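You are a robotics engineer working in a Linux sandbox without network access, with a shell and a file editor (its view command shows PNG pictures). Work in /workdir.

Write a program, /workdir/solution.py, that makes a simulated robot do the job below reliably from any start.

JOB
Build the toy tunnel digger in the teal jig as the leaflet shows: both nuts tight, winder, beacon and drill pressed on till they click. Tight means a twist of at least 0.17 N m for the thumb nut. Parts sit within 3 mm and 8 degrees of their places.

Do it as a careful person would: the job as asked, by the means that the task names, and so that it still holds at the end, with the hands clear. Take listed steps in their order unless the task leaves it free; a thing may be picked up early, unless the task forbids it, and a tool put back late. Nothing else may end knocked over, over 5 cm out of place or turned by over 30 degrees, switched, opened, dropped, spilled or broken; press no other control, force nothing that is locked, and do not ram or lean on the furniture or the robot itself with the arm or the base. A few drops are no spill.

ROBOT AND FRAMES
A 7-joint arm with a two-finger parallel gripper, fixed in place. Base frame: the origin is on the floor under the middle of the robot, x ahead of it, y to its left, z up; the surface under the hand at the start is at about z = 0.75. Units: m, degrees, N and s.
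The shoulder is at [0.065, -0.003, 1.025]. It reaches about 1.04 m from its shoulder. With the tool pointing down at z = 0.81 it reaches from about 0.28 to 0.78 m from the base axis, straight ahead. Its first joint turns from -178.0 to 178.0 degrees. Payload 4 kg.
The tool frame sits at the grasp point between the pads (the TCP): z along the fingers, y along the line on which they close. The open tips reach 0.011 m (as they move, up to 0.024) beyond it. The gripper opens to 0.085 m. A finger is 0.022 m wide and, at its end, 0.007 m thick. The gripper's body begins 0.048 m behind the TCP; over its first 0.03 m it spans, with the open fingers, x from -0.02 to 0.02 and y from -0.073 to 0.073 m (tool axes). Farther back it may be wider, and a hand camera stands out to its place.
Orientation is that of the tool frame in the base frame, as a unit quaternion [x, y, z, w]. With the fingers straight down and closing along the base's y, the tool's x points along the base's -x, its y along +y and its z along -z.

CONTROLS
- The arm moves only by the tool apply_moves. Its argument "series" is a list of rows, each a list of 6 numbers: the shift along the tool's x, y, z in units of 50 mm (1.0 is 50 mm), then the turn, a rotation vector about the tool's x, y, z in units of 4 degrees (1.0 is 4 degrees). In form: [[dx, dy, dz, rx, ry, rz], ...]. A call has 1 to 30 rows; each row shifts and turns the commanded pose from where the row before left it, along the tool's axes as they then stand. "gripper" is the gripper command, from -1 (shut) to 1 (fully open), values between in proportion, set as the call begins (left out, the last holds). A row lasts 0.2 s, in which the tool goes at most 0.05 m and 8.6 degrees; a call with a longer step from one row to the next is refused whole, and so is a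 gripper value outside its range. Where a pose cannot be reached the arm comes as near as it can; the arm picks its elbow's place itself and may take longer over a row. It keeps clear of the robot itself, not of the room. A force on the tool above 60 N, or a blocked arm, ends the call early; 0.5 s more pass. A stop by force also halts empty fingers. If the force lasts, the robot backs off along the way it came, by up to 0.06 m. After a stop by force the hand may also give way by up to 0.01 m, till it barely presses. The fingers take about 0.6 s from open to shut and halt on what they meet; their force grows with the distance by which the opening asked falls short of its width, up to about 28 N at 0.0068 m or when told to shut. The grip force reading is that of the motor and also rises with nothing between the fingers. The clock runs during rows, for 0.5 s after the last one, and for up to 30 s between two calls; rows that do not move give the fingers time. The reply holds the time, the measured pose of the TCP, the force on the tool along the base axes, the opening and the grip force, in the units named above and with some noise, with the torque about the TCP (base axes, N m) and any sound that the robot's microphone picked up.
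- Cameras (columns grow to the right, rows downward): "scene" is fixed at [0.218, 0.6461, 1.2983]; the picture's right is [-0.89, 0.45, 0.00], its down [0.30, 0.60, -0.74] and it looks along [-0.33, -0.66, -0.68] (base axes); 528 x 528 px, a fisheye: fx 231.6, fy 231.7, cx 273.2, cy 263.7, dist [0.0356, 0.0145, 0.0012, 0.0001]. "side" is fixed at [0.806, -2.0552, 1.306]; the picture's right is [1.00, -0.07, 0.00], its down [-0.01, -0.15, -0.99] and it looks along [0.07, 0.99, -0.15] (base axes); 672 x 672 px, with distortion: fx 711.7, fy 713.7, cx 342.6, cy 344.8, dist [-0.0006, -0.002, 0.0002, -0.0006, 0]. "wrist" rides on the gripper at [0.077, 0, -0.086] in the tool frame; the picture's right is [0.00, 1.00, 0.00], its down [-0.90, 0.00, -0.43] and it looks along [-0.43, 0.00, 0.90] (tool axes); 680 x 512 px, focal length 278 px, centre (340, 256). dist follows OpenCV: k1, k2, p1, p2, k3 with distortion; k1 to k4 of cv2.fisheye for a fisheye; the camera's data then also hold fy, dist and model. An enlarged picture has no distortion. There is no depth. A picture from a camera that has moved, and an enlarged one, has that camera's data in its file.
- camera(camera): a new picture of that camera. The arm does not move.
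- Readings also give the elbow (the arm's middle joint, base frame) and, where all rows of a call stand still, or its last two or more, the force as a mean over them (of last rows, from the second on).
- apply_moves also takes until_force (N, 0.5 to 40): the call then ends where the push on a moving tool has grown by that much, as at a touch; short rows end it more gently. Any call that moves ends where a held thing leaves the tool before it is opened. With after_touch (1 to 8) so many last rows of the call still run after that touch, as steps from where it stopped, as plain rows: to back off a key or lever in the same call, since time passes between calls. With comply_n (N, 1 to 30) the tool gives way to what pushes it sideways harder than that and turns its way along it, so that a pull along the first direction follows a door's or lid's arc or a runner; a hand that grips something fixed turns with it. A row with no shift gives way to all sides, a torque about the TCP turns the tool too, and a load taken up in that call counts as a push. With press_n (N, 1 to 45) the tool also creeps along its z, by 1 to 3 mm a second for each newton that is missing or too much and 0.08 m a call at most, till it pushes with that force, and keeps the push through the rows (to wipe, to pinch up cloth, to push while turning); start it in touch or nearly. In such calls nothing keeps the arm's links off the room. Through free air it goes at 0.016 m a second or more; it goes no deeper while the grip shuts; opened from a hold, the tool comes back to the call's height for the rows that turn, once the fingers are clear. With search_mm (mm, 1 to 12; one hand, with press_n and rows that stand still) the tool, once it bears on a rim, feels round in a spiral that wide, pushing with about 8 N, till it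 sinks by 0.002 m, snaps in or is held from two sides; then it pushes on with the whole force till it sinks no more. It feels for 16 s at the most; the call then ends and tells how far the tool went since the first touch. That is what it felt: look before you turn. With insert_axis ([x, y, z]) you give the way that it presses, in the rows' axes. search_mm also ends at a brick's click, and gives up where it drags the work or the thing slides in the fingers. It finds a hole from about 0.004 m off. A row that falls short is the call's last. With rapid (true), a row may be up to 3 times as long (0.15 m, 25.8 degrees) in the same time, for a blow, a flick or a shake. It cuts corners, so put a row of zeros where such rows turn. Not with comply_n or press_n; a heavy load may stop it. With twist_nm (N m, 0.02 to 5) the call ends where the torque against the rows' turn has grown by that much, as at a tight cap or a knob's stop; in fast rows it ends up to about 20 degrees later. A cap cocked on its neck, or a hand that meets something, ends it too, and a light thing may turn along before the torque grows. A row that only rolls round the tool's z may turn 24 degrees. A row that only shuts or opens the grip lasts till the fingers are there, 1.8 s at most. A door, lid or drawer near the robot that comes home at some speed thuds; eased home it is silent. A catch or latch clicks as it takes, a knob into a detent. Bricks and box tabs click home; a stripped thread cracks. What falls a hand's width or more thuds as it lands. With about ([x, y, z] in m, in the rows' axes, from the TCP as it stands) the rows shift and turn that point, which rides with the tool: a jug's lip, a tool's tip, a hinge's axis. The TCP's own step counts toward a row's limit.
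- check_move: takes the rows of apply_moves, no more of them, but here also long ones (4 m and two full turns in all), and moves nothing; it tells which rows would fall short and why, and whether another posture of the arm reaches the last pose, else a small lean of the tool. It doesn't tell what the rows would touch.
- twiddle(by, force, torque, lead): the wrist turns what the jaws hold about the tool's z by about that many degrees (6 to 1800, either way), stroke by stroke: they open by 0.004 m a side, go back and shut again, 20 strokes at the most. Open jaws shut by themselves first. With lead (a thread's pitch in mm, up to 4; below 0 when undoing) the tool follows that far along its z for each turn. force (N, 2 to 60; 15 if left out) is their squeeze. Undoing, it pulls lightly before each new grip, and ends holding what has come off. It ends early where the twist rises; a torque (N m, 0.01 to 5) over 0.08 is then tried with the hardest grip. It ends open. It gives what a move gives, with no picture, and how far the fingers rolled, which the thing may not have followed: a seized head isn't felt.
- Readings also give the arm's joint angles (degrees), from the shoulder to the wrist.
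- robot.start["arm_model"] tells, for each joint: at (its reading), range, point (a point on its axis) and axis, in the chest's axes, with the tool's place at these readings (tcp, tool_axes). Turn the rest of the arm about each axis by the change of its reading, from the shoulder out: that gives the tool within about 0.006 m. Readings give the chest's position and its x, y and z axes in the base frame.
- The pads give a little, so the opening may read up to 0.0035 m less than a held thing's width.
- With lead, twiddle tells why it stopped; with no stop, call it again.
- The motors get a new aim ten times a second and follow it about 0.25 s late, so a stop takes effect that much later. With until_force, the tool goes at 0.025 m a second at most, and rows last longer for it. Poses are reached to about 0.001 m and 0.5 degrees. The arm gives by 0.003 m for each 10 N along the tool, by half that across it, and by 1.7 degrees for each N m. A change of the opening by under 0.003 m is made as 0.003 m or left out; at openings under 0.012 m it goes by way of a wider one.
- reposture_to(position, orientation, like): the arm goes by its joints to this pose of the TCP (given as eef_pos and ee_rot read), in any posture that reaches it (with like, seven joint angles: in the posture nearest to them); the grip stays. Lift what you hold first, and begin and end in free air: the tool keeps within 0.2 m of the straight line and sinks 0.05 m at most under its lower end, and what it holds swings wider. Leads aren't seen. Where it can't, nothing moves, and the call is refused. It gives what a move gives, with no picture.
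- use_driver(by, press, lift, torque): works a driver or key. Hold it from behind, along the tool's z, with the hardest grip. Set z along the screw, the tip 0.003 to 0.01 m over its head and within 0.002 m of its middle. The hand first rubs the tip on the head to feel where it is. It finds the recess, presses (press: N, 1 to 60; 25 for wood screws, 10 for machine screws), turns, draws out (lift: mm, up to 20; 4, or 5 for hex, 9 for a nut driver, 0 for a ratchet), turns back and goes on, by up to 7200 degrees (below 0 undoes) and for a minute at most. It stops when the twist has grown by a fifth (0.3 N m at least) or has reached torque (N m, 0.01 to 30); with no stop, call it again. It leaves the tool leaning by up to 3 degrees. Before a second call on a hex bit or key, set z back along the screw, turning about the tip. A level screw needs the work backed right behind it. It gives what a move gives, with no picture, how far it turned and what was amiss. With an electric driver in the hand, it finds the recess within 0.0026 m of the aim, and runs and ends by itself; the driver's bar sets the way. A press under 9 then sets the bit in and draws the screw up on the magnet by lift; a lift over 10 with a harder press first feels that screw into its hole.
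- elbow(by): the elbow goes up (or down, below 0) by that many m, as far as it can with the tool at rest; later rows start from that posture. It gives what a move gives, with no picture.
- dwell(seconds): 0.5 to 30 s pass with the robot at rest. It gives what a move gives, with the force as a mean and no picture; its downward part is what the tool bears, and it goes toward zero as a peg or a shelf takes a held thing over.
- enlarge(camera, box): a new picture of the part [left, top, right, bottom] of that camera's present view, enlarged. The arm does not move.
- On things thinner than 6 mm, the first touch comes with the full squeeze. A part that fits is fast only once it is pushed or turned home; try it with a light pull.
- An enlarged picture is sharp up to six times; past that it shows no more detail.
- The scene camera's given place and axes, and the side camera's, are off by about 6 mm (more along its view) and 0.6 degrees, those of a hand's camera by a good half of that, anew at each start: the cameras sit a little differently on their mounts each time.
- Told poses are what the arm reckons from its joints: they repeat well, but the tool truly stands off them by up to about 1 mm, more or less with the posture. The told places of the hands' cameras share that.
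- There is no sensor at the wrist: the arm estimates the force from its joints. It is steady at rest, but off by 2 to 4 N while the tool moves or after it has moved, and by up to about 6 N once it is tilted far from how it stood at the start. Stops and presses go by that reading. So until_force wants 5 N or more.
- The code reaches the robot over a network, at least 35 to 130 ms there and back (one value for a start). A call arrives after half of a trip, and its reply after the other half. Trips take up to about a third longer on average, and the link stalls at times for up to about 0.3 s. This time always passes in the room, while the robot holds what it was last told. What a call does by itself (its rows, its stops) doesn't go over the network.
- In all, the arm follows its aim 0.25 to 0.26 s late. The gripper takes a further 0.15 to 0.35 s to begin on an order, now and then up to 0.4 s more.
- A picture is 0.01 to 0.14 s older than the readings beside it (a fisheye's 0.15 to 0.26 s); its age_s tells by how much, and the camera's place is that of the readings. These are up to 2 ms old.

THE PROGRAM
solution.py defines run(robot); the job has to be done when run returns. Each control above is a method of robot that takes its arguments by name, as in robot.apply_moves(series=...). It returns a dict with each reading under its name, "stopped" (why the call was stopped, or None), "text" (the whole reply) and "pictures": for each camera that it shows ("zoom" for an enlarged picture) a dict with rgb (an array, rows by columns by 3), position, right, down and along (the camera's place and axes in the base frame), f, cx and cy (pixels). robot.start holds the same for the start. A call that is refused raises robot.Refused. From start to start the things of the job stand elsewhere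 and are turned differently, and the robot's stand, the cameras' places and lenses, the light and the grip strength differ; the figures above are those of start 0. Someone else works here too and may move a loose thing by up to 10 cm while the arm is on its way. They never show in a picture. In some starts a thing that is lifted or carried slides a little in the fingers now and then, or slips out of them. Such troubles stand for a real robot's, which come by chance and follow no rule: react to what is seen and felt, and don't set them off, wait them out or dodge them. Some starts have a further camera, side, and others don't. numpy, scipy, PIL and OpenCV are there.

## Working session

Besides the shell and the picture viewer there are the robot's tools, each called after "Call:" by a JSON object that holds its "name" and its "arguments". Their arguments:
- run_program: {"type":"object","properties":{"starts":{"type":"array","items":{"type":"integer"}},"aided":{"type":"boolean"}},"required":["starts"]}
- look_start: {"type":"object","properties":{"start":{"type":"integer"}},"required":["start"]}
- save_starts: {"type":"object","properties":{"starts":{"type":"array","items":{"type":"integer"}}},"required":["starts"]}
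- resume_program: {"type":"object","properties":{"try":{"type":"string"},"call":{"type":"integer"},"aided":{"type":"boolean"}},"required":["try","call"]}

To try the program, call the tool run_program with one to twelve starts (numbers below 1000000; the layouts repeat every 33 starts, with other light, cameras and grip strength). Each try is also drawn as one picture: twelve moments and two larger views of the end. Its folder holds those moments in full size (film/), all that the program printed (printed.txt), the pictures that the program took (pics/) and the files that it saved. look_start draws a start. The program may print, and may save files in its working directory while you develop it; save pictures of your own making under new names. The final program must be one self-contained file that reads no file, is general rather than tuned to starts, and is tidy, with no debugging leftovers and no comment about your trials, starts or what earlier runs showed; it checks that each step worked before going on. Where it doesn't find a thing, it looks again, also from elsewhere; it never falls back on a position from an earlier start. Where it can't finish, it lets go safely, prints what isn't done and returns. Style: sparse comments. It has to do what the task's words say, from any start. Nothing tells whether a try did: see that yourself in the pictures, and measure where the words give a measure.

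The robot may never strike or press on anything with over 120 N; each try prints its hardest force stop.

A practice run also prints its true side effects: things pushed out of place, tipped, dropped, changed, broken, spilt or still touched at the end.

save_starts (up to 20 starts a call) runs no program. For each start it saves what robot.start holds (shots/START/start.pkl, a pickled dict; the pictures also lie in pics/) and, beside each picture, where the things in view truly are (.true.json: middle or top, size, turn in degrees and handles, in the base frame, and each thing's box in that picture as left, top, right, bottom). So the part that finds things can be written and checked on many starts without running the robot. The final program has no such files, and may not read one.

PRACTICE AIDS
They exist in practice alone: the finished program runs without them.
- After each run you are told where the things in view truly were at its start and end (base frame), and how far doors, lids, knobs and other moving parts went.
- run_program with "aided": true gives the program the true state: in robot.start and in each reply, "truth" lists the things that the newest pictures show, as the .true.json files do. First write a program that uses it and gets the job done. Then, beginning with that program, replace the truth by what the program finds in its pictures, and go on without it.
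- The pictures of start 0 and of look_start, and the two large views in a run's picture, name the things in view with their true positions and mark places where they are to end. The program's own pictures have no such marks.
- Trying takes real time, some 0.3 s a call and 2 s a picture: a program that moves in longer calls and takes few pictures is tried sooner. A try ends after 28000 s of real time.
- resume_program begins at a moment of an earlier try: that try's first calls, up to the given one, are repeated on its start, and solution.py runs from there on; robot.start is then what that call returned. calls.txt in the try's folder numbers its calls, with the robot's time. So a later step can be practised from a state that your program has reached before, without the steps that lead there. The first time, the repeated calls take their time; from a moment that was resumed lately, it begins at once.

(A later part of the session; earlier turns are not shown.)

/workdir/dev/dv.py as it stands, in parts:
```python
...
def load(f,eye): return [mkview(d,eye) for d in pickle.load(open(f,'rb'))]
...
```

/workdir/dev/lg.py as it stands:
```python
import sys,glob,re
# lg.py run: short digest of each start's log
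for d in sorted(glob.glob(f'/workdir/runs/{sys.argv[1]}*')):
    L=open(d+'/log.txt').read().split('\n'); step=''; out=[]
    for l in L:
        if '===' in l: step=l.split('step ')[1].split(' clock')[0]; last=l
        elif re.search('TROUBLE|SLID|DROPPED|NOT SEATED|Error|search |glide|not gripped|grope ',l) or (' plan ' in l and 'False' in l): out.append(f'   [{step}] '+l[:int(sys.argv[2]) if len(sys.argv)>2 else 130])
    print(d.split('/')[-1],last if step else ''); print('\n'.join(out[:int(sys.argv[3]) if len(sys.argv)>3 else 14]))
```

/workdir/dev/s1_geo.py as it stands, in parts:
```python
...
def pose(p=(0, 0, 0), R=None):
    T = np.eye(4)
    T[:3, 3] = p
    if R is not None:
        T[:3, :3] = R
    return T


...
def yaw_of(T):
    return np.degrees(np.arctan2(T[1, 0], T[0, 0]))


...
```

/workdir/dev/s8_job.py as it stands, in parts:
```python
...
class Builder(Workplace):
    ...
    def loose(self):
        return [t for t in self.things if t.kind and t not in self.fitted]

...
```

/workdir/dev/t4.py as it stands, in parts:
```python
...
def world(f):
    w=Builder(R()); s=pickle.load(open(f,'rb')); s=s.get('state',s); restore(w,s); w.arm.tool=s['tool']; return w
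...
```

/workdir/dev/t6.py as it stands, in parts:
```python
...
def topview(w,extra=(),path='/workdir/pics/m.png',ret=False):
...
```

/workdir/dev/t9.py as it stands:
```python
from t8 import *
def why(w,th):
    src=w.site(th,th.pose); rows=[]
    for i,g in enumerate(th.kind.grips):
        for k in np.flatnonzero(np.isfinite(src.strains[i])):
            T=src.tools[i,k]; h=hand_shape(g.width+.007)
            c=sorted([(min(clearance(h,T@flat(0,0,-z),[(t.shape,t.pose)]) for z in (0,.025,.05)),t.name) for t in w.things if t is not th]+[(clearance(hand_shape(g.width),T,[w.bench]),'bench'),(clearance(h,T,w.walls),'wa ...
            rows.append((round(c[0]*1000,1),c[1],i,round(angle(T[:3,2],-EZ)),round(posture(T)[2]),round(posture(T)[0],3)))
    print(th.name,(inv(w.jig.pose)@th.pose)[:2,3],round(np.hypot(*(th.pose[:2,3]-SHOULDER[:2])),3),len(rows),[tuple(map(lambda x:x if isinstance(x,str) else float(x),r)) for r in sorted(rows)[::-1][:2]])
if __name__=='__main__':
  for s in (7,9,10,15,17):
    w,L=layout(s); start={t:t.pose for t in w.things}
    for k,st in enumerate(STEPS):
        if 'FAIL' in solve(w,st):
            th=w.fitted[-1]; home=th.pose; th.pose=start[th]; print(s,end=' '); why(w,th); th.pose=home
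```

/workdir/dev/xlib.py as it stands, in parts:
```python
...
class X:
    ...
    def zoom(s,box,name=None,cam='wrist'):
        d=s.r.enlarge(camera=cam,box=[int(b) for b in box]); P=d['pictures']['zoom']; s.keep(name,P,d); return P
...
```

```bash
cd /workdir/dev && python lg.py 022 170 22; grep -h mount ../runs/022*/log.txt | cut -c1-170
```

```text
022_start14 566 === step 16 drill clock 962.40 real 1507.37
   [1 axle] 62 hold 0.453 (0.206 0.13 -0.006) 0.6 | 0.469 (0.2 0.00 -2.20) 2.40 | 0.429 (-1.60 1.30 -2.10) 4.70 | w 14.00 SLID
   [7 shell] 163 plan shell 9.66 3.60 1.14 0.681 False tilt 24.00 roll 39.24
022_start16 520 === step 16 drill clock 902.60 real 1434.51
   [6 shaft] 151 hold 0.365 (0.109 -0.369 -0.001) -0.9 | 0.465 (0.033 -0.317 -0.047) -2.70 | 0.573 (-2.60 -0.1 -1.30) 0.3 | w 14.10 SLID
   [7 shell] 173 hold 0.403 (-0.521 -0.047 0.278) -0.6 | 0.538 (-0.7 -0.5 -1.10) 0.00 | 0.492 (-1.00 -0.5 -0.7) 0.00 | w 55.90 SLID
   [7 shell] 177   grope stopped in row 2: it sank and bears again, or is held from two sides; 
   [12 cab] 455 hold 0.5 (0.215 -0.109 0.011) -0.5 | 0.58 (-0.3 -0.2 1.30) -0.2 | 0.559 (-0.7 -0.2 1.60) -0.1 | w 44.00 SLID
022_start2 627 === step 16 drill clock 1079.80 real 1597.59
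   [0 chassis] 44 hold 0.381 (0.49 -0.628 0.217) -1.10 | 0.247 (-4.80 -0.4 11.00) -1.60 | 0.479 (1.60 -0.8 0.6) -3.80 | w 56.20 SLID
   [1 axle] 62 hold 0.139 (0.284 -0.176 -0.001) 0.3 | 0.459 (0.4 0.7 1.10) 0.9 | 0.396 (7.10 -0.9 1.10) -8.00 | w 14.00 SLID
   [2 axle] 82 hold 0.515 (-0.379 0.092 -0.014) -0.3 | 0.554 (-0.00 0.3 -2.40) 1.00 | 0.481 (-1.40 0.3 -2.30) 2.80 | w 14.00 SLID
   [2 axle] 82 TROUBLE the axle has slid too far in the fingers
   [9 nut] 339 search nut 0 ((0.55 (75.82 56.07 -0.143)) (0.16 (75.52 58.09 12.30)) (0.12 (73.95 57.39 12.36)))
   [10 winder] 462 glide stopped stopped in row 8: the held thing left the tool; the commanded pose is now the measured one (0.336 21.41) (20.20 46.40 5.60 75.70 -7.70 46.70 13.40) ()
   [10 winder] 462 TROUBLE the arm was stopped on its way
   [10 winder] 462 DROPPED winder (0.291 -0.019 0.095) ()
   [10 winder] 464 search winder 0 ((0.49 (28.31 -31.90 0.085)) (0.49 (28.31 -31.90 0.085)) (0.48 (28.35 -31.92 0.0535)))
   [11 seat] 499 glide stopped stopped in row 10: the held thing left the tool; the commanded pose is now the measured one (0.243 71.02) (19.30 47.10 6.10 73.50 -4.80 59.50 15.10) (he
   [11 seat] 499 TROUBLE the arm was stopped on its way
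   [11 seat] 499 DROPPED seat (0.283 -0.075 0.092) (heard: snap)
   [11 seat] 501 search seat 0 ((0.65 (-12.71 -58.02 10.63)) (0.65 (-12.71 -58.02 10.63)) (0.64 (-21.90 -69.22 -0.0688)))
   [11 seat] 505 plan seat 12.93 0.5 0.557 0.481 False tilt 18.00 roll 30.23
   [11 seat] 520 plan seat 9.39 0.9 1.57 0.734 False tilt 54.00 roll 131.01
   [11 seat] 530 glide stopped stopped in row 7: the held thing left the tool; the commanded pose is now the measured one (0.00567 133.91) (-14.40 70.90 -7.80 48.20 -36.00 87.00 79.50
   [11 seat] 530 TROUBLE the arm was stopped on its way
   [11 seat] 530 DROPPED seat (0.36 -0.097 0.062) (heard: snap)
   [11 seat] 532 search seat 0 ((0.63 (-28.71 -4.87 -0.93)) (0.52 (-28.77 -4.93 -0.88)) (0.5 (-30.92 -5.37 0.731)))
   [11 seat] 548 hold 0.608 (1.80 0.7 0.00) -0.7 | 0.725 (0.2 0.8 1.40) 1.40 | 0.632 (0.896 0.98 0.94) 0.2 | w 24.20 SLID
   [11 seat] 552   grope stopped in row 2: it sank and bears again, or is held from two sides; 
   [15 pipe] 620 hold 0.399 (-0.524 -0.243 -0.005) 0.6 | 0.485 (-0.00 0.6 -1.80) 1.10 | 0.543 (1.00 1.30 -3.00) 0.5 | w 13.30 SLID
022_start29 68 === step 2 axle clock 126.30 real 239.23
   [2 axle] 68 TROUBLE no grip on the axle
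   [2 axle] 70 search axle 0 ((0.05 (-0.94 2.43 27.75)) (0.05 (-0.94 2.43 27.75)) (0.04 (40.46 3.80 27.70)))
   [2 axle] 72 search axle 70 ((0.11 (-65.47 -66.21 27.81)) (0.11 (-65.47 -66.21 27.81)) (0.1 (24.18 30.19 27.65)))
   [2 axle] 85 search axle None ((0.05 (-245.34 542.41 27.59)) (0.04 (-163.13 611.51 27.64)) (0.04 (-249.38 539.88 27.57)))
022_start4 580 === step 16 drill clock 1072.00 real 1615.86
   [0 chassis] 42 hold 0.367 (0.319 -0.098 -0.29) -0.4 | 0.46 (-0.574 -0.028 -0.92) 0.4 | 0.371 (-1.80 -0.00 -0.00) 0.4 | w 56.00 SLID
   [2 axle] 78 hold 0.456 (-0.161 -0.504 -0.006) -0.00 | 0.471 (-0.00 0.4 -3.50) 2.10 | 0.418 (-2.70 0.2 -3.10) 5.40 | w 14.00 SLID
   [2 axle] 78 TROUBLE the axle has slid too far in the fingers
   [2 axle] 80 glide stopped stopped in row 8: the held thing left the tool; the commanded pose is now the measured one (0.0313 5.66) (40.70 56.10 -3.40 51.70 4.00 74.50 -7.50) ()
   [2 axle] 80 TROUBLE the arm was stopped on its way
   [2 axle] 80 DROPPED axle (-0.211 -0.089 0.105) ()
   [2 axle] 82 search axle 0 ((0.63 (2.58 -13.52 27.91)) (0.63 (2.58 -13.52 27.91)) (0.62 (2.67 -13.36 27.82)))
   [7 shell] 195   grope 
   [7 shell] 199 hold 0.288 (0.473 0.233 0.01) -0.1 | 0.607 (-0.00 -0.1 6.20) 0.8 | 0.601 (1.20 -0.2 5.60) 0.5 | w 56.00 SLID
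   [11 seat] 448 plan seat 9.71 1.20 1.74 0.71 False tilt 36.00 roll -103.85
   [12 cab] 499   grope 
   [12 cab] 503 hold 0.207 (1.10 -0.00 -0.00) -0.6 | 0.483 (0.7 -0.1 5.50) -1.20 | 0.474 (1.20 -0.2 4.80) -1.50 | w 44.10 SLID
   [15 pipe] 557 glide stopped stopped in row 5: the held thing left the tool; the commanded pose is now the measured one (0.205 63.77) (2.50 30.10 -2.80 104.60 2.60 45.40 19.90) ()
   [15 pipe] 557 TROUBLE the arm was stopped on its way
   [15 pipe] 557 DROPPED pipe (0.179 -0.133 0.108) ()
   [15 pipe] 559 search pipe 0 ((0.64 (-15.29 -24.02 0.0652)) (0.32 (-82.42 130.43 8.40)) (0.32 (-82.33 135.86 8.37)))
022_start9 347 === step 9 nut clock 626.40 real 963.38
   [] 37 glide stopped stopped in row 10: the held thing left the tool; the commanded pose is now the measured one (0.193 7.93) (40.80 45.30 -1.60 76.70 -1.80 45.90 11.40) ()
   [] 37 TROUBLE the arm was stopped on its way
   [] 37 DROPPED nut (0.175 -0.003 0.102) ()
   [] 39 search nut 0 ((0.45 (9.82 -36.86 -0.32)) (0.2 (12.15 -38.11 12.47)) (0.2 (7.56 -35.48 12.51)))
   [0 chassis] 53 glide stopped stopped in row 1: the held thing left the tool; the commanded pose is now the measured one (0.241 2.56) (66.80 71.00 -8.10 28.80 -3.30 74.80 64.20) ()
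   [0 chassis] 53 TROUBLE the arm was stopped on its way
   [0 chassis] 53 DROPPED chassis (-0.195 0.018 0.059) ()
   [0 chassis] 55 search chassis 0 ((0.6 (0.489 -0.467 0.382)) (0.6 (0.489 -0.467 0.382)) (0.41 (0.318 -0.124 -0.207)))
   [2 axle] 104 hold 0.458 (0.077 -0.518 -0.014) 0.3 | 0.458 (-0.00 -0.3 -1.90) 1.80 | 0.422 (-4.20 0.3 -1.60) 7.50 | w 14.10 SLID
   [7 shell] 196 TROUBLE the shell slipped out
   [7 shell] 196 DROPPED shell (0.00 -0.001 0.141) ()
   [7 shell] 198 search shell 0 ()
   [7 shell] 200 search shell 70 ()
   [7 shell] 212 search shell None ((0.67 (242.75 -178.26 0.356)) (0.67 (242.75 -178.26 0.356)) (0.43 (242.72 -178.21 0.0858)))
   [8 nut] 248 hold 0.528 (1.60 -1.00 0.00) 0.4 | 0.61 (0.1 -0.9 2.10) 1.30 | 0.561 (1.10 -1.20 1.20) 0.2 | w 23.90 SLID
29 mount (-1.00 0.5 -2.30) (-0.051 0.145 0.112) (0.74 0.52 0.74 0.62 0.61) jig (0.541 0.271 0.75) -44.90
29 mount (-1.90 1.80 -3.70) (-0.024 0.02 -0.174) (0.77 0.56 0.45 0.32 0.52) jig (0.726 0.06 0.751) -89.70
31 mount (1.60 -0.4 -4.40) (0.343 0.117 -0.154) (0.79 0.7 0.79 0.45 0.65) jig (0.469 0.413 0.75) -44.82
30 mount (-1.70 -0.7 2.10) (-0.108 -0.087 -0.094) (0.74 0.53 0.71 0.47 0.62) jig (0.591 -0.435 0.751) -134.77
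29 mount (2.30 -3.90 -3.50) (-0.101 -0.104 -0.369) (0.75 0.76 0.87 0.68 0.68) jig (0.625 0.211 0.75) -89.94
28 mount (-3.30 -0.8 -1.50) (-0.246 0.19 -0.233) (0.76 0.74 0.86 0.62 0.66) jig (0.399 0.556 0.75) -44.91
```

View /workdir/runs/022_start2/film.png

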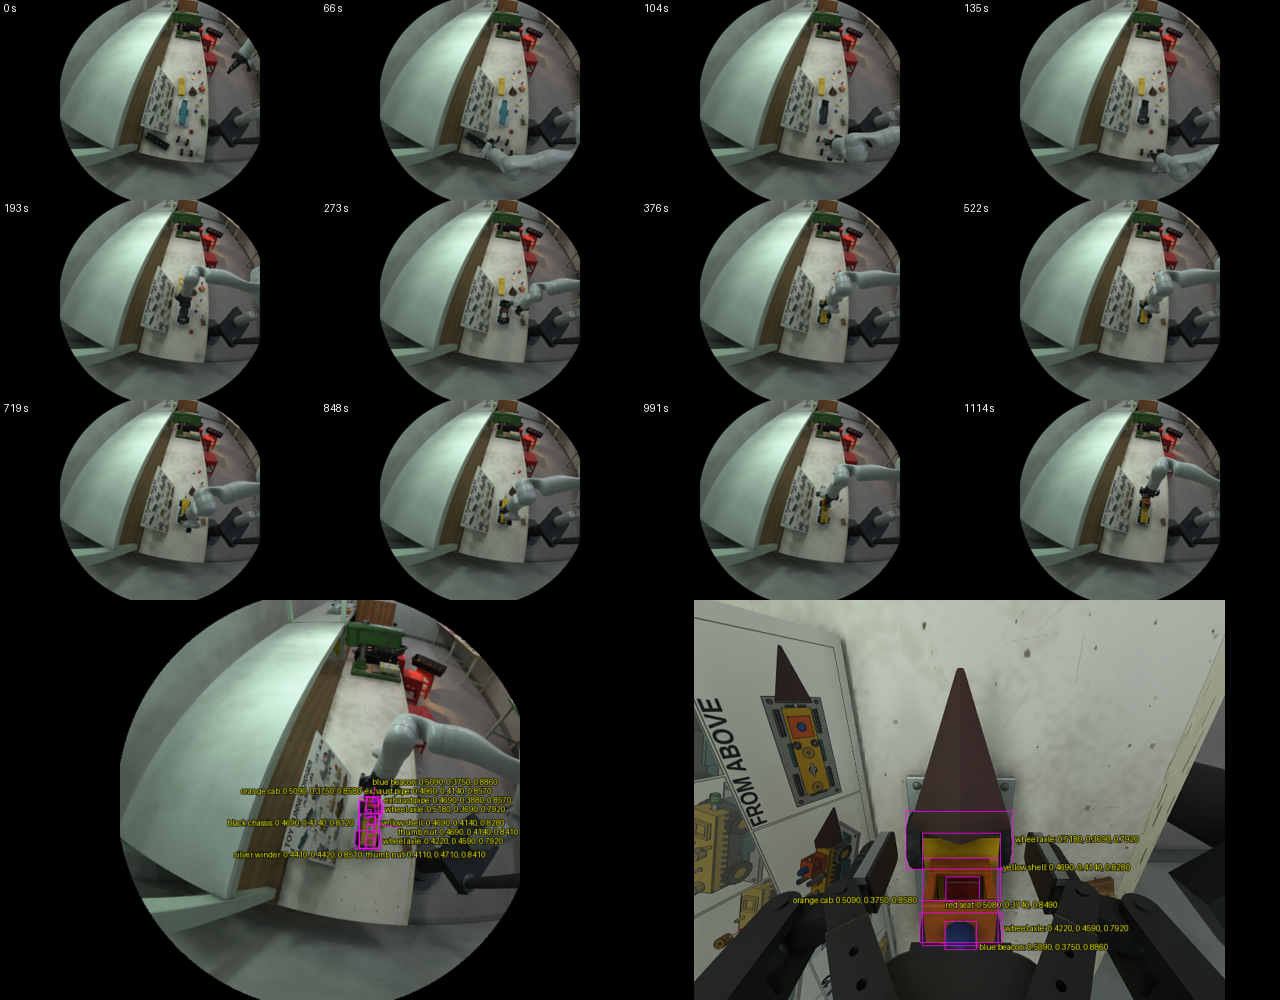

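```bash
cd /workdir/runs && sed -n '/step 9/,$p' 022_start9/log.txt | cut -c1-170 | head -34; grep -E "found|leaflet|plan|inspect" 022_start29/log.txt | cut -c1-120; cd ../dev; cat > t14.py <<'EOF'
from t9 import *
w=world('../runs/022_start29/state2.pkl'); th=[t for t in w.loose() if t.name=='axle'][0]; why(w,th); print(th.pose[:3,3],yaw_of(th.pose)); topview(w)
EOF
python t14.py
```

```text
347 === step 9 nut clock 626.40 real 963.38
347 plan nut 4.31 0.3 0.857 1.15 True tilt 12.00 roll -8.53
350 inspect nut (0.63) 156 moved (-0.512 -0.2 0.00) 5.62e-09
358 toy shell 0.878 0.877 131 (-0.193 0.069 0.00) 0.0832
358 hold 0.617 (-0.525 -0.135 0.101) -0.4 | 0.541 (-0.149 -0.169 -0.646) -0.2 | 0.486 (-0.317 -0.242 -0.356) -0.2 | w 24.70 
358 support chassis 0.713 20 (-0.003 -0.687 0.00) 0.000195 tilt 11.88 posture (0.7 74.20 -100.30 11.90)
361 insert (-0.142 -0.078 0.246) force (-0.2 -1.30 5.60) ()
365 toy shell 0.92 0.92 104 (0.046 -0.219 0.00) -0.0352
365 placed nut 0.0833 0.484 153 (3.90 -0.3 -0.00) 8.1e-10 free 0.738 (1.10 -0.00 -5.00) (0.279 -0.202 -0.00)
370 MISSED NUT 0 0.00
373 toy shell 0.92 0.92 210 (0.062 0.012 0.00) -0.067
373 placed nut 0.53 0.525 150 (-1.40 -0.2 -0.00) -4.8e-10 free 0.708 (0.4 -0.1 -5.40) (-0.24 0.399 0.00)
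377 MISSED NUT 1 0.00
380 toy shell 0.90 0.90 207 (0.047 0.195 0.00) 0.0469
380 placed nut 0.534 0.539 150 (-1.60 -0.1 -0.00) -2.61e-10 free 0.71 (0.3 -0.2 -5.00) (-0.233 0.289 -0.00)
384 MISSED NUT 2 0.00
387 toy shell 0.92 0.92 203 (0.072 0.063 0.00) -0.0159
387 placed nut 0.541 0.525 150 (-1.60 -0.1 -0.00) -3.05e-10 free 0.712 (0.2 -0.2 -5.00) (-0.311 0.384 -0.00)
391 MISSED NUT 3 0.00
394 toy shell 0.90 0.90 202 (-0.093 0.095 0.00) -0.00156
394 placed nut 0.533 0.531 150 (-1.60 -0.1 -0.00) -4.17e-10 free 0.713 (0.2 -0.2 -5.00) (-0.293 0.468 -0.00)
398 MISSED NUT 4 0.00
401 toy shell 0.92 0.92 203 (-0.017 -0.089 0.00) 0.00739
401 placed nut 0.547 0.543 150 (-1.60 -0.1 -0.00) -2.18e-10 free 0.723 (0.3 -0.2 -5.10) (-0.329 0.433 -0.00)
405 MISSED NUT 5 0.00
408 toy shell 0.90 0.90 203 (-0.05 -0.034 0.00) -0.024
408 placed nut 0.524 0.518 150 (-1.60 -0.1 -0.00) -1.37e-11 free 0.688 (0.2 -0.1 -4.90) (-0.27 0.275 -0.00)
412 MISSED NUT 6 0.00
415 toy shell 0.89 0.889 201 (0.045 -0.226 0.00) 0.0118
415 placed nut 0.542 0.545 150 (-1.60 -0.2 -0.00) -2.73e-10 free 0.704 (0.2 -0.2 -4.80) (-0.391 0.392 0.00)
419 MISSED NUT 7 0.00
422 toy shell 0.91 0.91 202 (-0.017 0.153 0.00) -0.00947
422 placed nut 0.535 0.546 150 (-1.60 -0.1 -0.00) -2.27e-10 free 0.704 (0.3 -0.2 -5.00) (-0.349 0.339 -0.00)
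426 MISSED NUT 8 0.00
30 leaflet 0.762 (0.002 0.081 0.002) -4.14 edges 0.297 0.235 0.287
30 found shell (0.6 0.6) (0.385 0.082)
30 found chassis (0.51 0.51) (-0.319 0.103)
30 found drill (0.65 0.65) (0.186 -0.066)
30 found axle (0.74 0.74) (-0.254 -0.072)
30 found axle (0.14) (0.309 0.304)
30 found cab (0.46 0.45) (0.382 -0.149)
30 found shaft (0.41 0.41) (-0.098 -0.157)
30 found red gear (0.24 0.04) (-0.186 -0.176)
30 found blue gear (0.24 0.24) (-0.147 0.015)
30 found seat (0.44 0.44) (0.127 -0.107)
30 found nut (0.39 0.39) (0.074 -0.123)
30 found nut (0.39) (0.008 -0.162)
30 found beacon (0.62) (0.152 -0.152)
30 found pipe (0.75 0.64) (0.373 -0.09)
30 found pipe (0.64 0.2) (0.001 -0.094)
30 found motor (0.51 0.37) (-0.129 -0.094)
30 found winder (0.42 0.38) (0.163 0.012)
30 plan chassis 6.10 1.90 0.743 1.46 True tilt 36.00 roll -57.01
34 inspect chassis (0.59 0.01 0.35 0.02) 1846 moved (-0.225 0.701 0.00) 0.0194
51 plan axle 4.03 0.00 0.149 1.89 True tilt 0.00 roll 59.66
54 inspect axle (0.59 0.00) 385 moved (-0.4 1.60 -0.00) 0.00622
    raise Lost(f'the {thing.name} was not found')
<run_path>.Lost: the axle was not found
axle [0.31 0.3 ] 1.017 0 []
[ 0.59 -0.87  0.78] 135.232207543052
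```

```bash
cd /workdir/runs && ls 022_start29/pics | head -14 | tr '\n' ' '; ls 022_start9/v*.jpg | xargs -n1 basename | tr '\n' ' ' | cut -c1-400; python - <<'EOF'
import cv2,glob,numpy as np
f=sorted(glob.glob('022_start29/pics/*zoom.png'))
a=[cv2.resize(cv2.imread(x)[::-1,::-1],(566,426)) for x in f[6:9]]
import pickle
g=lambda n:cv2.resize(pickle.load(open(f'022_start9/v{n}.pkl','rb'))['view']['rgb'][::-1,::-1,::-1],(566,426))
import os
fs=[os.path.basename(x)[1:-4] for x in sorted(glob.glob('022_start9/v*.pkl'))]
ins=[n for n in fs if 'inspect nut' in pickle.load(open(f'022_start9/v{n}.pkl','rb'))['text']]; print(ins)
cv2.imwrite('/workdir/pics/m.png',np.vstack([np.hstack(a),np.hstack([g(ins[0]),g(ins[-1]),g('0365')])]))
EOF
```

```text
000_scene.json 000_scene.png 000_side.json 000_side.png 000_wrist.json 000_wrist.png 002_wrist.json 002_wrist.png 005_zoom.json 005_zoom.png 006_zoom.json 006_zoom.png 007_zoom.json 007_zoom.png v0031.jpg v0039.jpg v00430.jpg v00431.jpg v0047.jpg v0055.jpg v00590.jpg v00591.jpg v0062.jpg v0069.jpg v0076.jpg v0079.jpg v0086.jpg v0093.jpg v0096.jpg v0104.jpg v0111.jpg v0114.jpg v0117.jpg v0125.jpg v0132.jpg v0135.jpg v0143.jpg v0150.jpg v0153.jpg v0160.jpg v0167.jpg v0170.jpg v0177.jpg v0184.jpg v0189.jpg v0198.jpg v0200.jpg v0212.jpg v02160.jpg v02161.jpg v0220.jpg v0227.jpg v0229.jpg v023
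['0031', '0240', '0350']
```

View /workdir/pics/m.png

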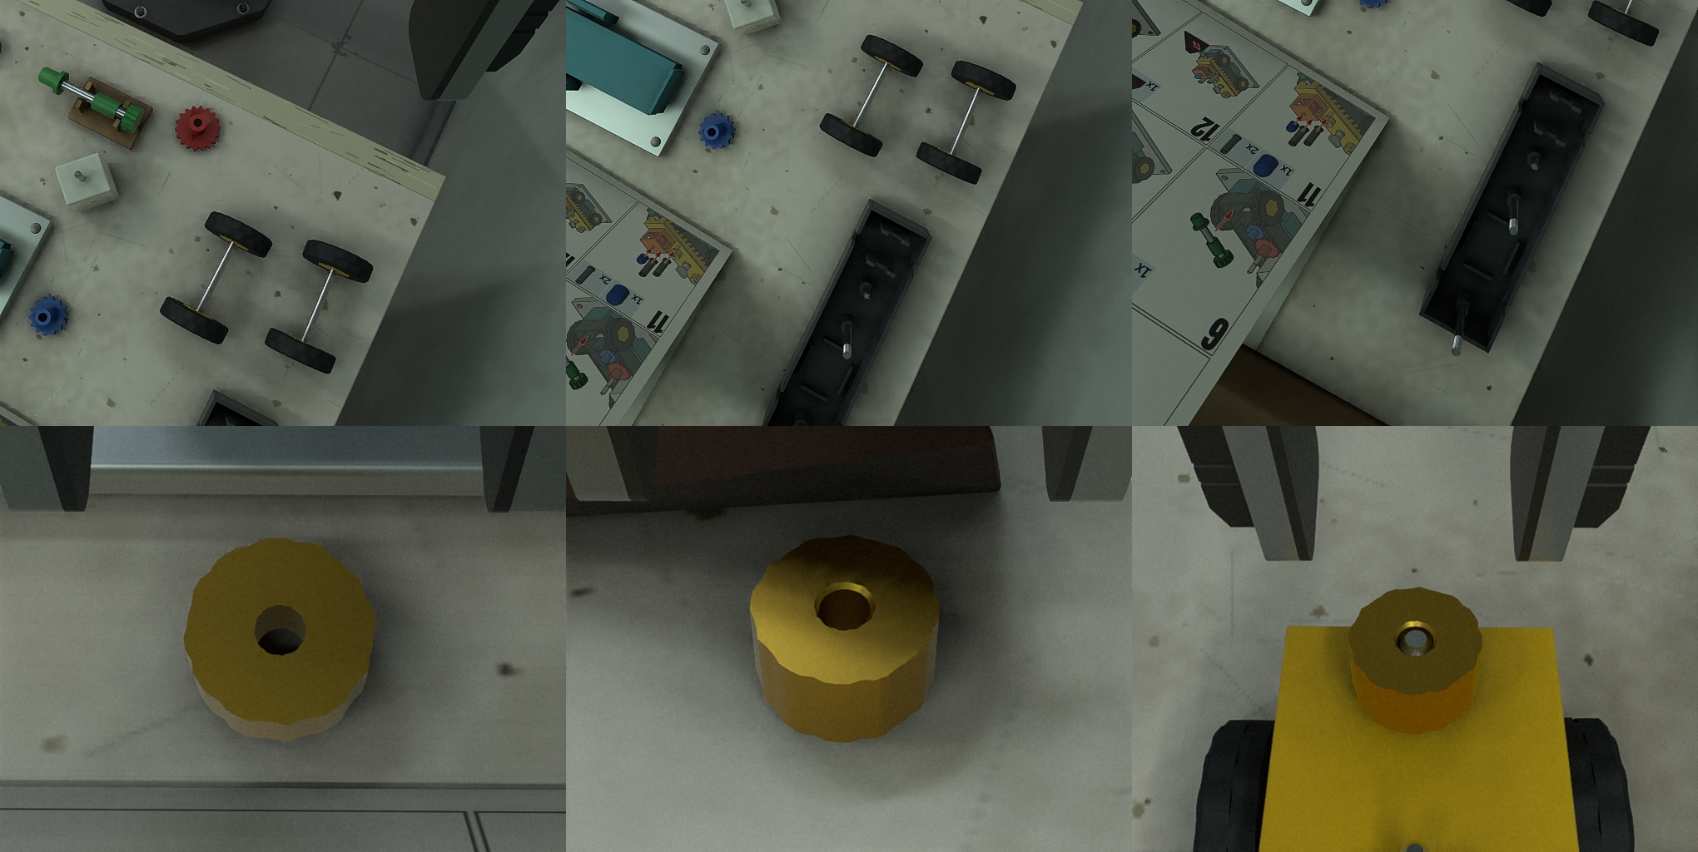

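```bash
cd /workdir/dev && wc -l s*.py tail.py && cat mk.sh && cat s1_geo.py s2_models.py
```

```text
  210 s1_geo.py
  115 s2_models.py
  301 s3_vision.py
  179 s4_arm.py
  149 s5_kinds.py
  125 s6_plan.py
  311 s7_bench.py
  247 s8_job.py
   13 st.py
   58 tail.py
 1708 total
#!/bin/bash
# mk.sh UNTIL [RESUME]
cd /workdir/dev; (cat s[1-8]_*.py tail.py; echo "UNTIL=${1:-17}"; echo "RESUME='${2}'"; cat extra.py 2>/dev/null) > ../solution.py; python -m py_compile ../solution.py
"""Builds the toy tunnel digger in the teal jig.

Every part is a set of convex solids. These are fitted to the edges in wrist camera pictures to find a part on the bench,
in the fingers or on the toy, and they also serve to plan grasps that touch nothing else.
Jig frame: x along the jig toward the drill, y away from the robot, z up from the bench.
"""
import collections
import functools
import itertools

import cv2
import numpy as np
from numpy.linalg import inv
from scipy.spatial import ConvexHull
from scipy.spatial.transform import Rotation

cv2.setNumThreads(1)

MM = 0.001
BENCH = 0.75
EX, EY, EZ = np.eye(3)


# ---------------------------------------------------------------- geometry

def unit(v):
    return v / np.maximum(np.linalg.norm(v, axis=-1, keepdims=True), 1e-12)


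def wrap(deg, period=360.0):
    return (deg + period / 2) % period - period / 2


def rot(axis, deg):
    return Rotation.from_rotvec(np.asarray(axis, float) * deg, degrees=True).as_matrix()


def rotvec(R):
    return Rotation.from_matrix(R).as_rotvec(degrees=True)


def pose(p=(0, 0, 0), R=None):
    T = np.eye(4)
    T[:3, 3] = p
    if R is not None:
        T[:3, :3] = R
    return T


def flat(x, y, z, yaw=0.0):
    return pose((x, y, z), rot(EZ, yaw))


def apply(T, pts):
    return np.asarray(pts) @ T[:3, :3].T + T[:3, 3]


def shifted(T, d):
    return pose(T[:3, 3] + d, T[:3, :3])


def yaw_of(T):
    return np.degrees(np.arctan2(T[1, 0], T[0, 0]))


def angle(a, b):
    return np.degrees(np.arccos(np.clip(unit(a) @ unit(b), -1, 1)))


def gap(A, B):
    return np.linalg.norm(A[:3, 3] - B[:3, 3]), np.linalg.norm(rotvec(A[:3, :3].T @ B[:3, :3]))


def turn_onto(a, b):
    return rot(unit(np.cross(a, b)), angle(a, b))


# ---------------------------------------------------------------- shapes (given in mm)

def box(x, y, z, bevel=0.0):
    corners = np.array(list(itertools.product(x, y, z)), float)
    if not bevel:
        return corners
    inward = np.sign(corners.mean(0) - corners) * bevel
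    return np.vstack([corners + inward * (1 - e) for e in np.eye(3)])


def along(axis, pts):
    return np.roll(pts, (axis + 1) % 3, axis=1)


def lathe(profile, at=(0, 0), axis=2, n=24):
    a = np.arange(n) * 2 * np.pi / n
    return along(axis, np.vstack([np.c_[at[0] + r * np.cos(a), at[1] + r * np.sin(a), np.full(n, h)] for r, h in profile]))


def rod(r, span, at=(0, 0), axis=2, tip=0.0, n=24):
    top = [(r, span[1] - tip), (r - tip, span[1])] if tip else [(r, span[1])]
    return lathe([(r, span[0])] + top, at, axis, n)


def prism(outline, span, axis):
    return along(axis, np.array([(a, b, h) for h in span for a, b in outline], float))


def mirrored(solids, axis):
    return solids + [pts * (1 - 2 * np.eye(3)[axis]) for pts in solids]


def paint(colour, *solids):
    return [(colour, pts) for pts in solids]


def ring(r, h, at=(0, 0), axis=2, side=1, n=24):
    return lathe([(r, h)], at, axis, n), side * np.eye(3)[axis]


class Solid:
    def __init__(self, colour, pts):
        self.colour, self.pts = colour, pts * MM
        hull = ConvexHull(pts)
        eq = hull.equations
        face = np.argmax(np.abs(eq[:, None] - eq[None]).max(2) < 1e-5, axis=1)
        self.planes = eq[np.unique(face)] * [1, 1, 1, MM]
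        self.triangles = self.pts[hull.simplices]
        self.edges = [(*np.delete(tri, k), eq[i, :3], eq[j, :3])
                      for i, tri in enumerate(hull.simplices) for k, j in enumerate(hull.neighbors[i]) if face[i] < face[j]]


class Shape:
    """Convex solids, with points spread along their edges, along marks drawn on them and over their skin."""

    def __init__(self, solids, marks=(), pitch=1.2, skin=2.5):
        self.solids = [Solid(c, p) for c, p in solids]
        self.corners = np.vstack([s.pts for s in self.solids])
        self.lo, self.hi = self.corners.min(0), self.corners.max(0)
        self.middle, self.radius = (self.lo + self.hi) / 2, np.linalg.norm(self.hi - self.lo) / 2
        self.planes = np.vstack([s.planes for s in self.solids])
        self.first = np.cumsum([0] + [len(s.planes) for s in self.solids[:-1]])
        self.spread_edges(marks, pitch * MM)
        self.spread_skin(skin * MM)
        pts = np.vstack([[s.pts.mean(0) for s in self.solids], self.corners, self.edge])
        self.probes = pts[np.unique(np.round(pts / (1.6 * pitch * MM)), axis=0, return_index=True)[1]]

    def spread_edges(self, marks, step):
        rows = [(s.pts[i], s.pts[j], n1, n2, n1 @ n2 < 0.55) for s in self.solids for i, j, n1, n2 in s.edges]
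        rows += [(a * MM, b * MM, n, n, True) for pts, n in marks for a, b in zip(pts, np.roll(pts, 1, 0))]
        a, b, n1, n2, sharp = map(np.array, zip(*rows))
        count = np.maximum(1, np.round(np.linalg.norm(b - a, axis=1) / step)).astype(int)
        k = np.repeat(np.arange(len(a)), count)
        edge = a[k] + (b - a)[k] * np.concatenate([(np.arange(c) + 0.5) / c for c in count])[:, None]
        keep = np.all([self.depth(edge + (0.15 * p[k] - 0.05 * q[k]) * MM) > 0 for p, q in ((n1, n2), (n2, n1))], 0)
        k = k[keep]
        self.edge, self.tangent, self.n1, self.n2, self.sharp = edge[keep], unit(b - a)[k], n1[k], n2[k], sharp[k]

    def spread_skin(self, step):
        rng = np.random.default_rng(0)
        pts, colours = [], []
        for s in self.solids:
            tri = s.triangles
            area = np.linalg.norm(np.cross(tri[:, 1] - tri[:, 0], tri[:, 2] - tri[:, 0]), axis=1) / 2
            n = int(area.sum() / step ** 2) + 4
            pts.append(np.einsum('nk,nkd->nd', rng.dirichlet([1, 1, 1], n), tri[rng.choice(len(tri), n, p=area / area.sum())]))
            colours += [s.colour] * n
        pts = np.vstack(pts)
        keep = rng.permutation(np.flatnonzero(self.depth(pts) > -0.1 * MM))
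        self.skin, self.skin_colour = pts[keep], np.array(colours)[keep]

    def depth(self, pts):
        """Distance of points from the shape, never too large; below zero inside."""
        return np.maximum.reduceat(pts @ self.planes[:, :3].T + self.planes[:, 3], self.first, axis=1).min(1)

    def bounds(self, T):
        middle, half = apply(T, self.middle), np.abs(T[:3, :3]) @ (self.hi - self.middle)
        return middle - half, middle + half

    def hides(self, pts, eye, grow=-0.15 * MM):
        out = np.zeros(len(pts), bool)
        ray = eye - pts + 1e-9
        ends = (self.lo - abs(grow) - pts) / ray, (self.hi + abs(grow) - pts) / ray
        near = np.minimum(*ends).max(1, initial=0) < np.maximum(*ends).min(1, initial=1)
        if near.any():
            height = pts[near] @ self.planes[:, :3].T + self.planes[:, 3] - grow
            slope = ray[near] @ self.planes[:, :3].T + 1e-12
            t = -height / slope
            enter = np.maximum.reduceat(np.where(slope < 0, t, 0), self.first, axis=1)
            leave = np.minimum.reduceat(np.where(slope > 0, t, 1), self.first, axis=1)
            out[near] = (np.maximum(enter, 0) < np.minimum(leave, 1)).any(1)
        return out

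    def facing_edges(self, eye):
        ray = eye - self.edge
        a, b = (ray * self.n1).sum(1) > 0, (ray * self.n2).sum(1) > 0
        return np.flatnonzero((a != b) | (a & b & self.sharp))


def clearance(shape, T, obstacles, most=0.02):
    """The least distance of a shape from (shape, pose) pairs, up to most."""
    lo, hi = shape.bounds(T)
    for other, place in obstacles:
        a, b = other.bounds(place)
        if (a - hi).max() < most and (lo - b).max() < most:
            between = inv(T) @ place
            for solid, pts in ((shape, apply(between, other.probes)), (other, apply(inv(between), shape.probes))):
                pts = pts[((pts > solid.lo - most) & (pts < solid.hi + most)).all(1)]
                if len(pts):
                    most = min(most, solid.depth(pts).min())
            if most < 0:
                break
    return most


# ---------------------------------------------------------------- the hand, the jig and the parts

def finger_reach(width):
    return (np.sqrt(57.15 ** 2 - (width / MM / 2 - 5.5) ** 2) - 32.9) * MM


@functools.cache
def hand_at(mm, camera):
    y, z = mm / 2, finger_reach(mm * MM) / MM
    finger = [box((-11, 11), (y, y + 7), (z - 38, z)),
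              prism([(y + 7, z - 3), (y + 11, z - 8), (y + 15, z - 36), (y + 7, z - 36)], (-8, 8), 0),
              prism([(y + 5, z - 36), (y + 16, z - 36), (y + 33, z - 50), (y + 33, z - 62), (y / 3 + 46, -102), (20, -102)],
                    (-14, 14), 0),
              prism([(y + 4, z - 42), (y + 10, z - 38), (y + 19, z - 44), (20, -86), (6, -86)], (-19.5, 19.5), 0)]
    body = [box((-20, 20), (-37, 37), (-80, -52)), rod(44, (-350, -76), n=12), box((-58, 0), (-18, 18), (-120, -76))]
    if camera:
        body += [box((30, 102), (-16, 16), (-130, -94)), box((30, 76), (-47, 47), (-168, -130))]
    return Shape(paint('black', *mirrored(finger, 1), *body), pitch=3, skin=30)


def hand_shape(width, camera=True):
    return hand_at(int(round(width / MM)), camera)


def jig_shape():
    ends = prism([(10, 96), (36.9, 96), (40.2, 98.5), (40.2, 100), (10, 100)], (-19.9, 19.9), 1)
    sides = prism([(28.9, 10), (28.9, 33.7), (30.9, 37.2), (35.9, 37.2), (35.9, 10)], (-24.8, 24.8), 0)
    return Shape(paint('teal', box((-94.8, 94.8), (-23.9, 23.9), (10, 28.1)), *mirrored([ends], 0), *mirrored([sides], 1))
                 + paint('steel', box((-114.4, 114.4), (-54.2, 54.2), (0, 10))))


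def leaflet_shape():
    return Shape(paint('white', prism([(0, 0), (150, 260), (240, 0)], (-210, 210), 0)), pitch=5, skin=20)


def chassis_shape():
    walls = [prism([(10.4, a), (29.5 - 1.3 * p, a), (29.5, a + p), (29.5, b - q), (29.5 - 1.3 * q, b), (10.4, b)], (25.1, 28), 1)
             for a, b, p, q in ((-95, -69.8, 0, 1.9), (-62.2, 62.2, 1.9, 1.9), (69.8, 95, 1.9, 0))]
    walls += [box((-95, 95), (25.1, 28), (3, 10.4)), box((-52, -28), (16.8, 19.2), (3, 10.5))]
    body = [box((-95, 95), (-28, 28), (0, 3)), *mirrored([box((92.1, 95), (-25.1, 25.1), (3, 29.5))], 0)]
    body += [box(x, (-12, 12), (3, 10.5)) for x in ((-61.2, -58.8), (-21.2, -18.8))]
    for x in ((56.1, 59.1), (82.1, 85.1)):
        body.append(box(x, (-12, 12), (3, 33.6)))
        walls.append(prism([(4.5, 33.6), (4.5, 38.6), (6.5, 41.6), (12, 41.6), (12, 33.6)], x, 0))
    studs = ((-82, 69), (0, 69), (33, 35.8))
    return Shape(paint('black', *body, *mirrored(walls, 1), *[rod(5.5, (3, 19.6), (x, 0), n=16) for x, _ in studs])
                 + paint('steel', *[rod(3, (19.6, top), (x, 0), tip=1.3, n=16) for x, top in studs]))


def axle_shape():
    wheel = lathe([(25.8, 31.1), (26.9, 32.6), (26.9, 42), (25.8, 43.5)], axis=1, n=32)
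    return Shape(paint('black', *mirrored([wheel], 1)) + paint('steel', rod(3, (-31.1, 31.1), axis=1, n=16)))


def motor_shape():
    return Shape(paint('white', box((-18, 18), (-16, 16), (0, 44.7), 1.5)) + paint('steel', rod(2.5, (44.7, 65), tip=1, n=16)),
                 [ring(10.6, 16 * side, (24.3, 0), 1, side) for side in (-1, 1)])


def gear_shape(colour, teeth, r, hub):
    half = [(r - 2.8, -2.4), (r, -0.6), (r, 0.6), (r - 2.8, 2.4)]
    pair = prism(half + [(-a, b) for a, b in half], (0, 6), 2)
    return Shape(paint(colour, *[pair @ rot(EZ, 360 * k / teeth) for k in range(teeth // 2)], rod(hub, (6, 22))), [ring(3.5, 22)])


def shaft_shape():
    return Shape(paint('green', rod(11, (-44, -34), axis=0), rod(7, (-26, -5), axis=0), rod(10, (25, 28.5), axis=0),
                       rod(7, (28.5, 44), axis=0, tip=1.2)) + paint('steel', rod(4, (-34, 25), axis=0, n=16)))


def rest_shape():
    posts = [box(x, y, z) for x in ((-32.4, -28.8), (3, 6.6)) for y, z in (((0, 12), (7.5, 18)), ((4.3, 12), (18, 26.5)))]
    return Shape(paint('wood', box((-45, 14), (-20, 20), (0, 7.5)), *mirrored(posts, 1)))


def shell_shape():
    side = [box((-95, 95), (6.4, 28), (0, 12)), box((42.8, 69.2), (13.2, 17.6), (25.4, 31.2)),
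            rod(4, (25.4, 40), (19, 18.5), tip=1.2)]
    return Shape(paint('yellow', box((-95, 95), (-28, 28), (12, 25.4)), box((-95, -92), (-6.4, 6.4), (0, 12)), *mirrored(side, 1),
                       *[box(x, (-17.6, 17.6), (25.4, 31.2)) for x in ((38.4, 42.8), (69.2, 73.6))]),
                 [ring(r, 25.4, (x, 0)) for x, r in ((-82, 3.8), (-40, 4.55), (0, 3.8))])


def winder_shape():
    half = [(15.7, 5), (22.8, 14.9), (30.2, 14.9), (32.5, 12.2)]
    wing = prism(half + [(a, -b) for a, b in half], (-2.4, 2.4), 1)
    return Shape(paint('steel', rod(9, (0, 3.5)), rod(7, (3.5, 15.7)), wing))


def seat_shape():
    return Shape(paint('red', box((-12, 12), (-12, 12), (0, 14.2), 0.9), box((-12, -6), (-12, 12), (0, 30.2), 0.9)))


def cab_shape():
    side = [box((19.3, 22), (-22, 19.3), (0, 15.8)), box((16.3, 22), (16.3, 22), (15.8, 37.1))]
    return Shape(paint('orange', box((-22, 22), (-22, 22), (37.1, 41.7), 0.5), rod(3, (41.7, 48), tip=1, n=16),
                       *[p @ rot(EZ, 90 * k) for p in side for k in range(4)]))


def pipe_shape():
    return Shape(paint('grey', rod(8.5, (0, 3)), rod(7, (3, 46))), [ring(4.55, 46)])


def nut_shape():
    return Shape(paint('yellow', rod(12.4, (0, 14))), [ring(3.25, 14)])


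def beacon_shape():
    return Shape(paint('blue', lathe([(9, 0), (9, 14), (7, 18), (3, 20)])))


def drill_shape():
    return Shape(paint('brown', lathe([(40.5, 0), (2.5, 97.7)], axis=0, n=6) @ rot(EX, 30)))
```

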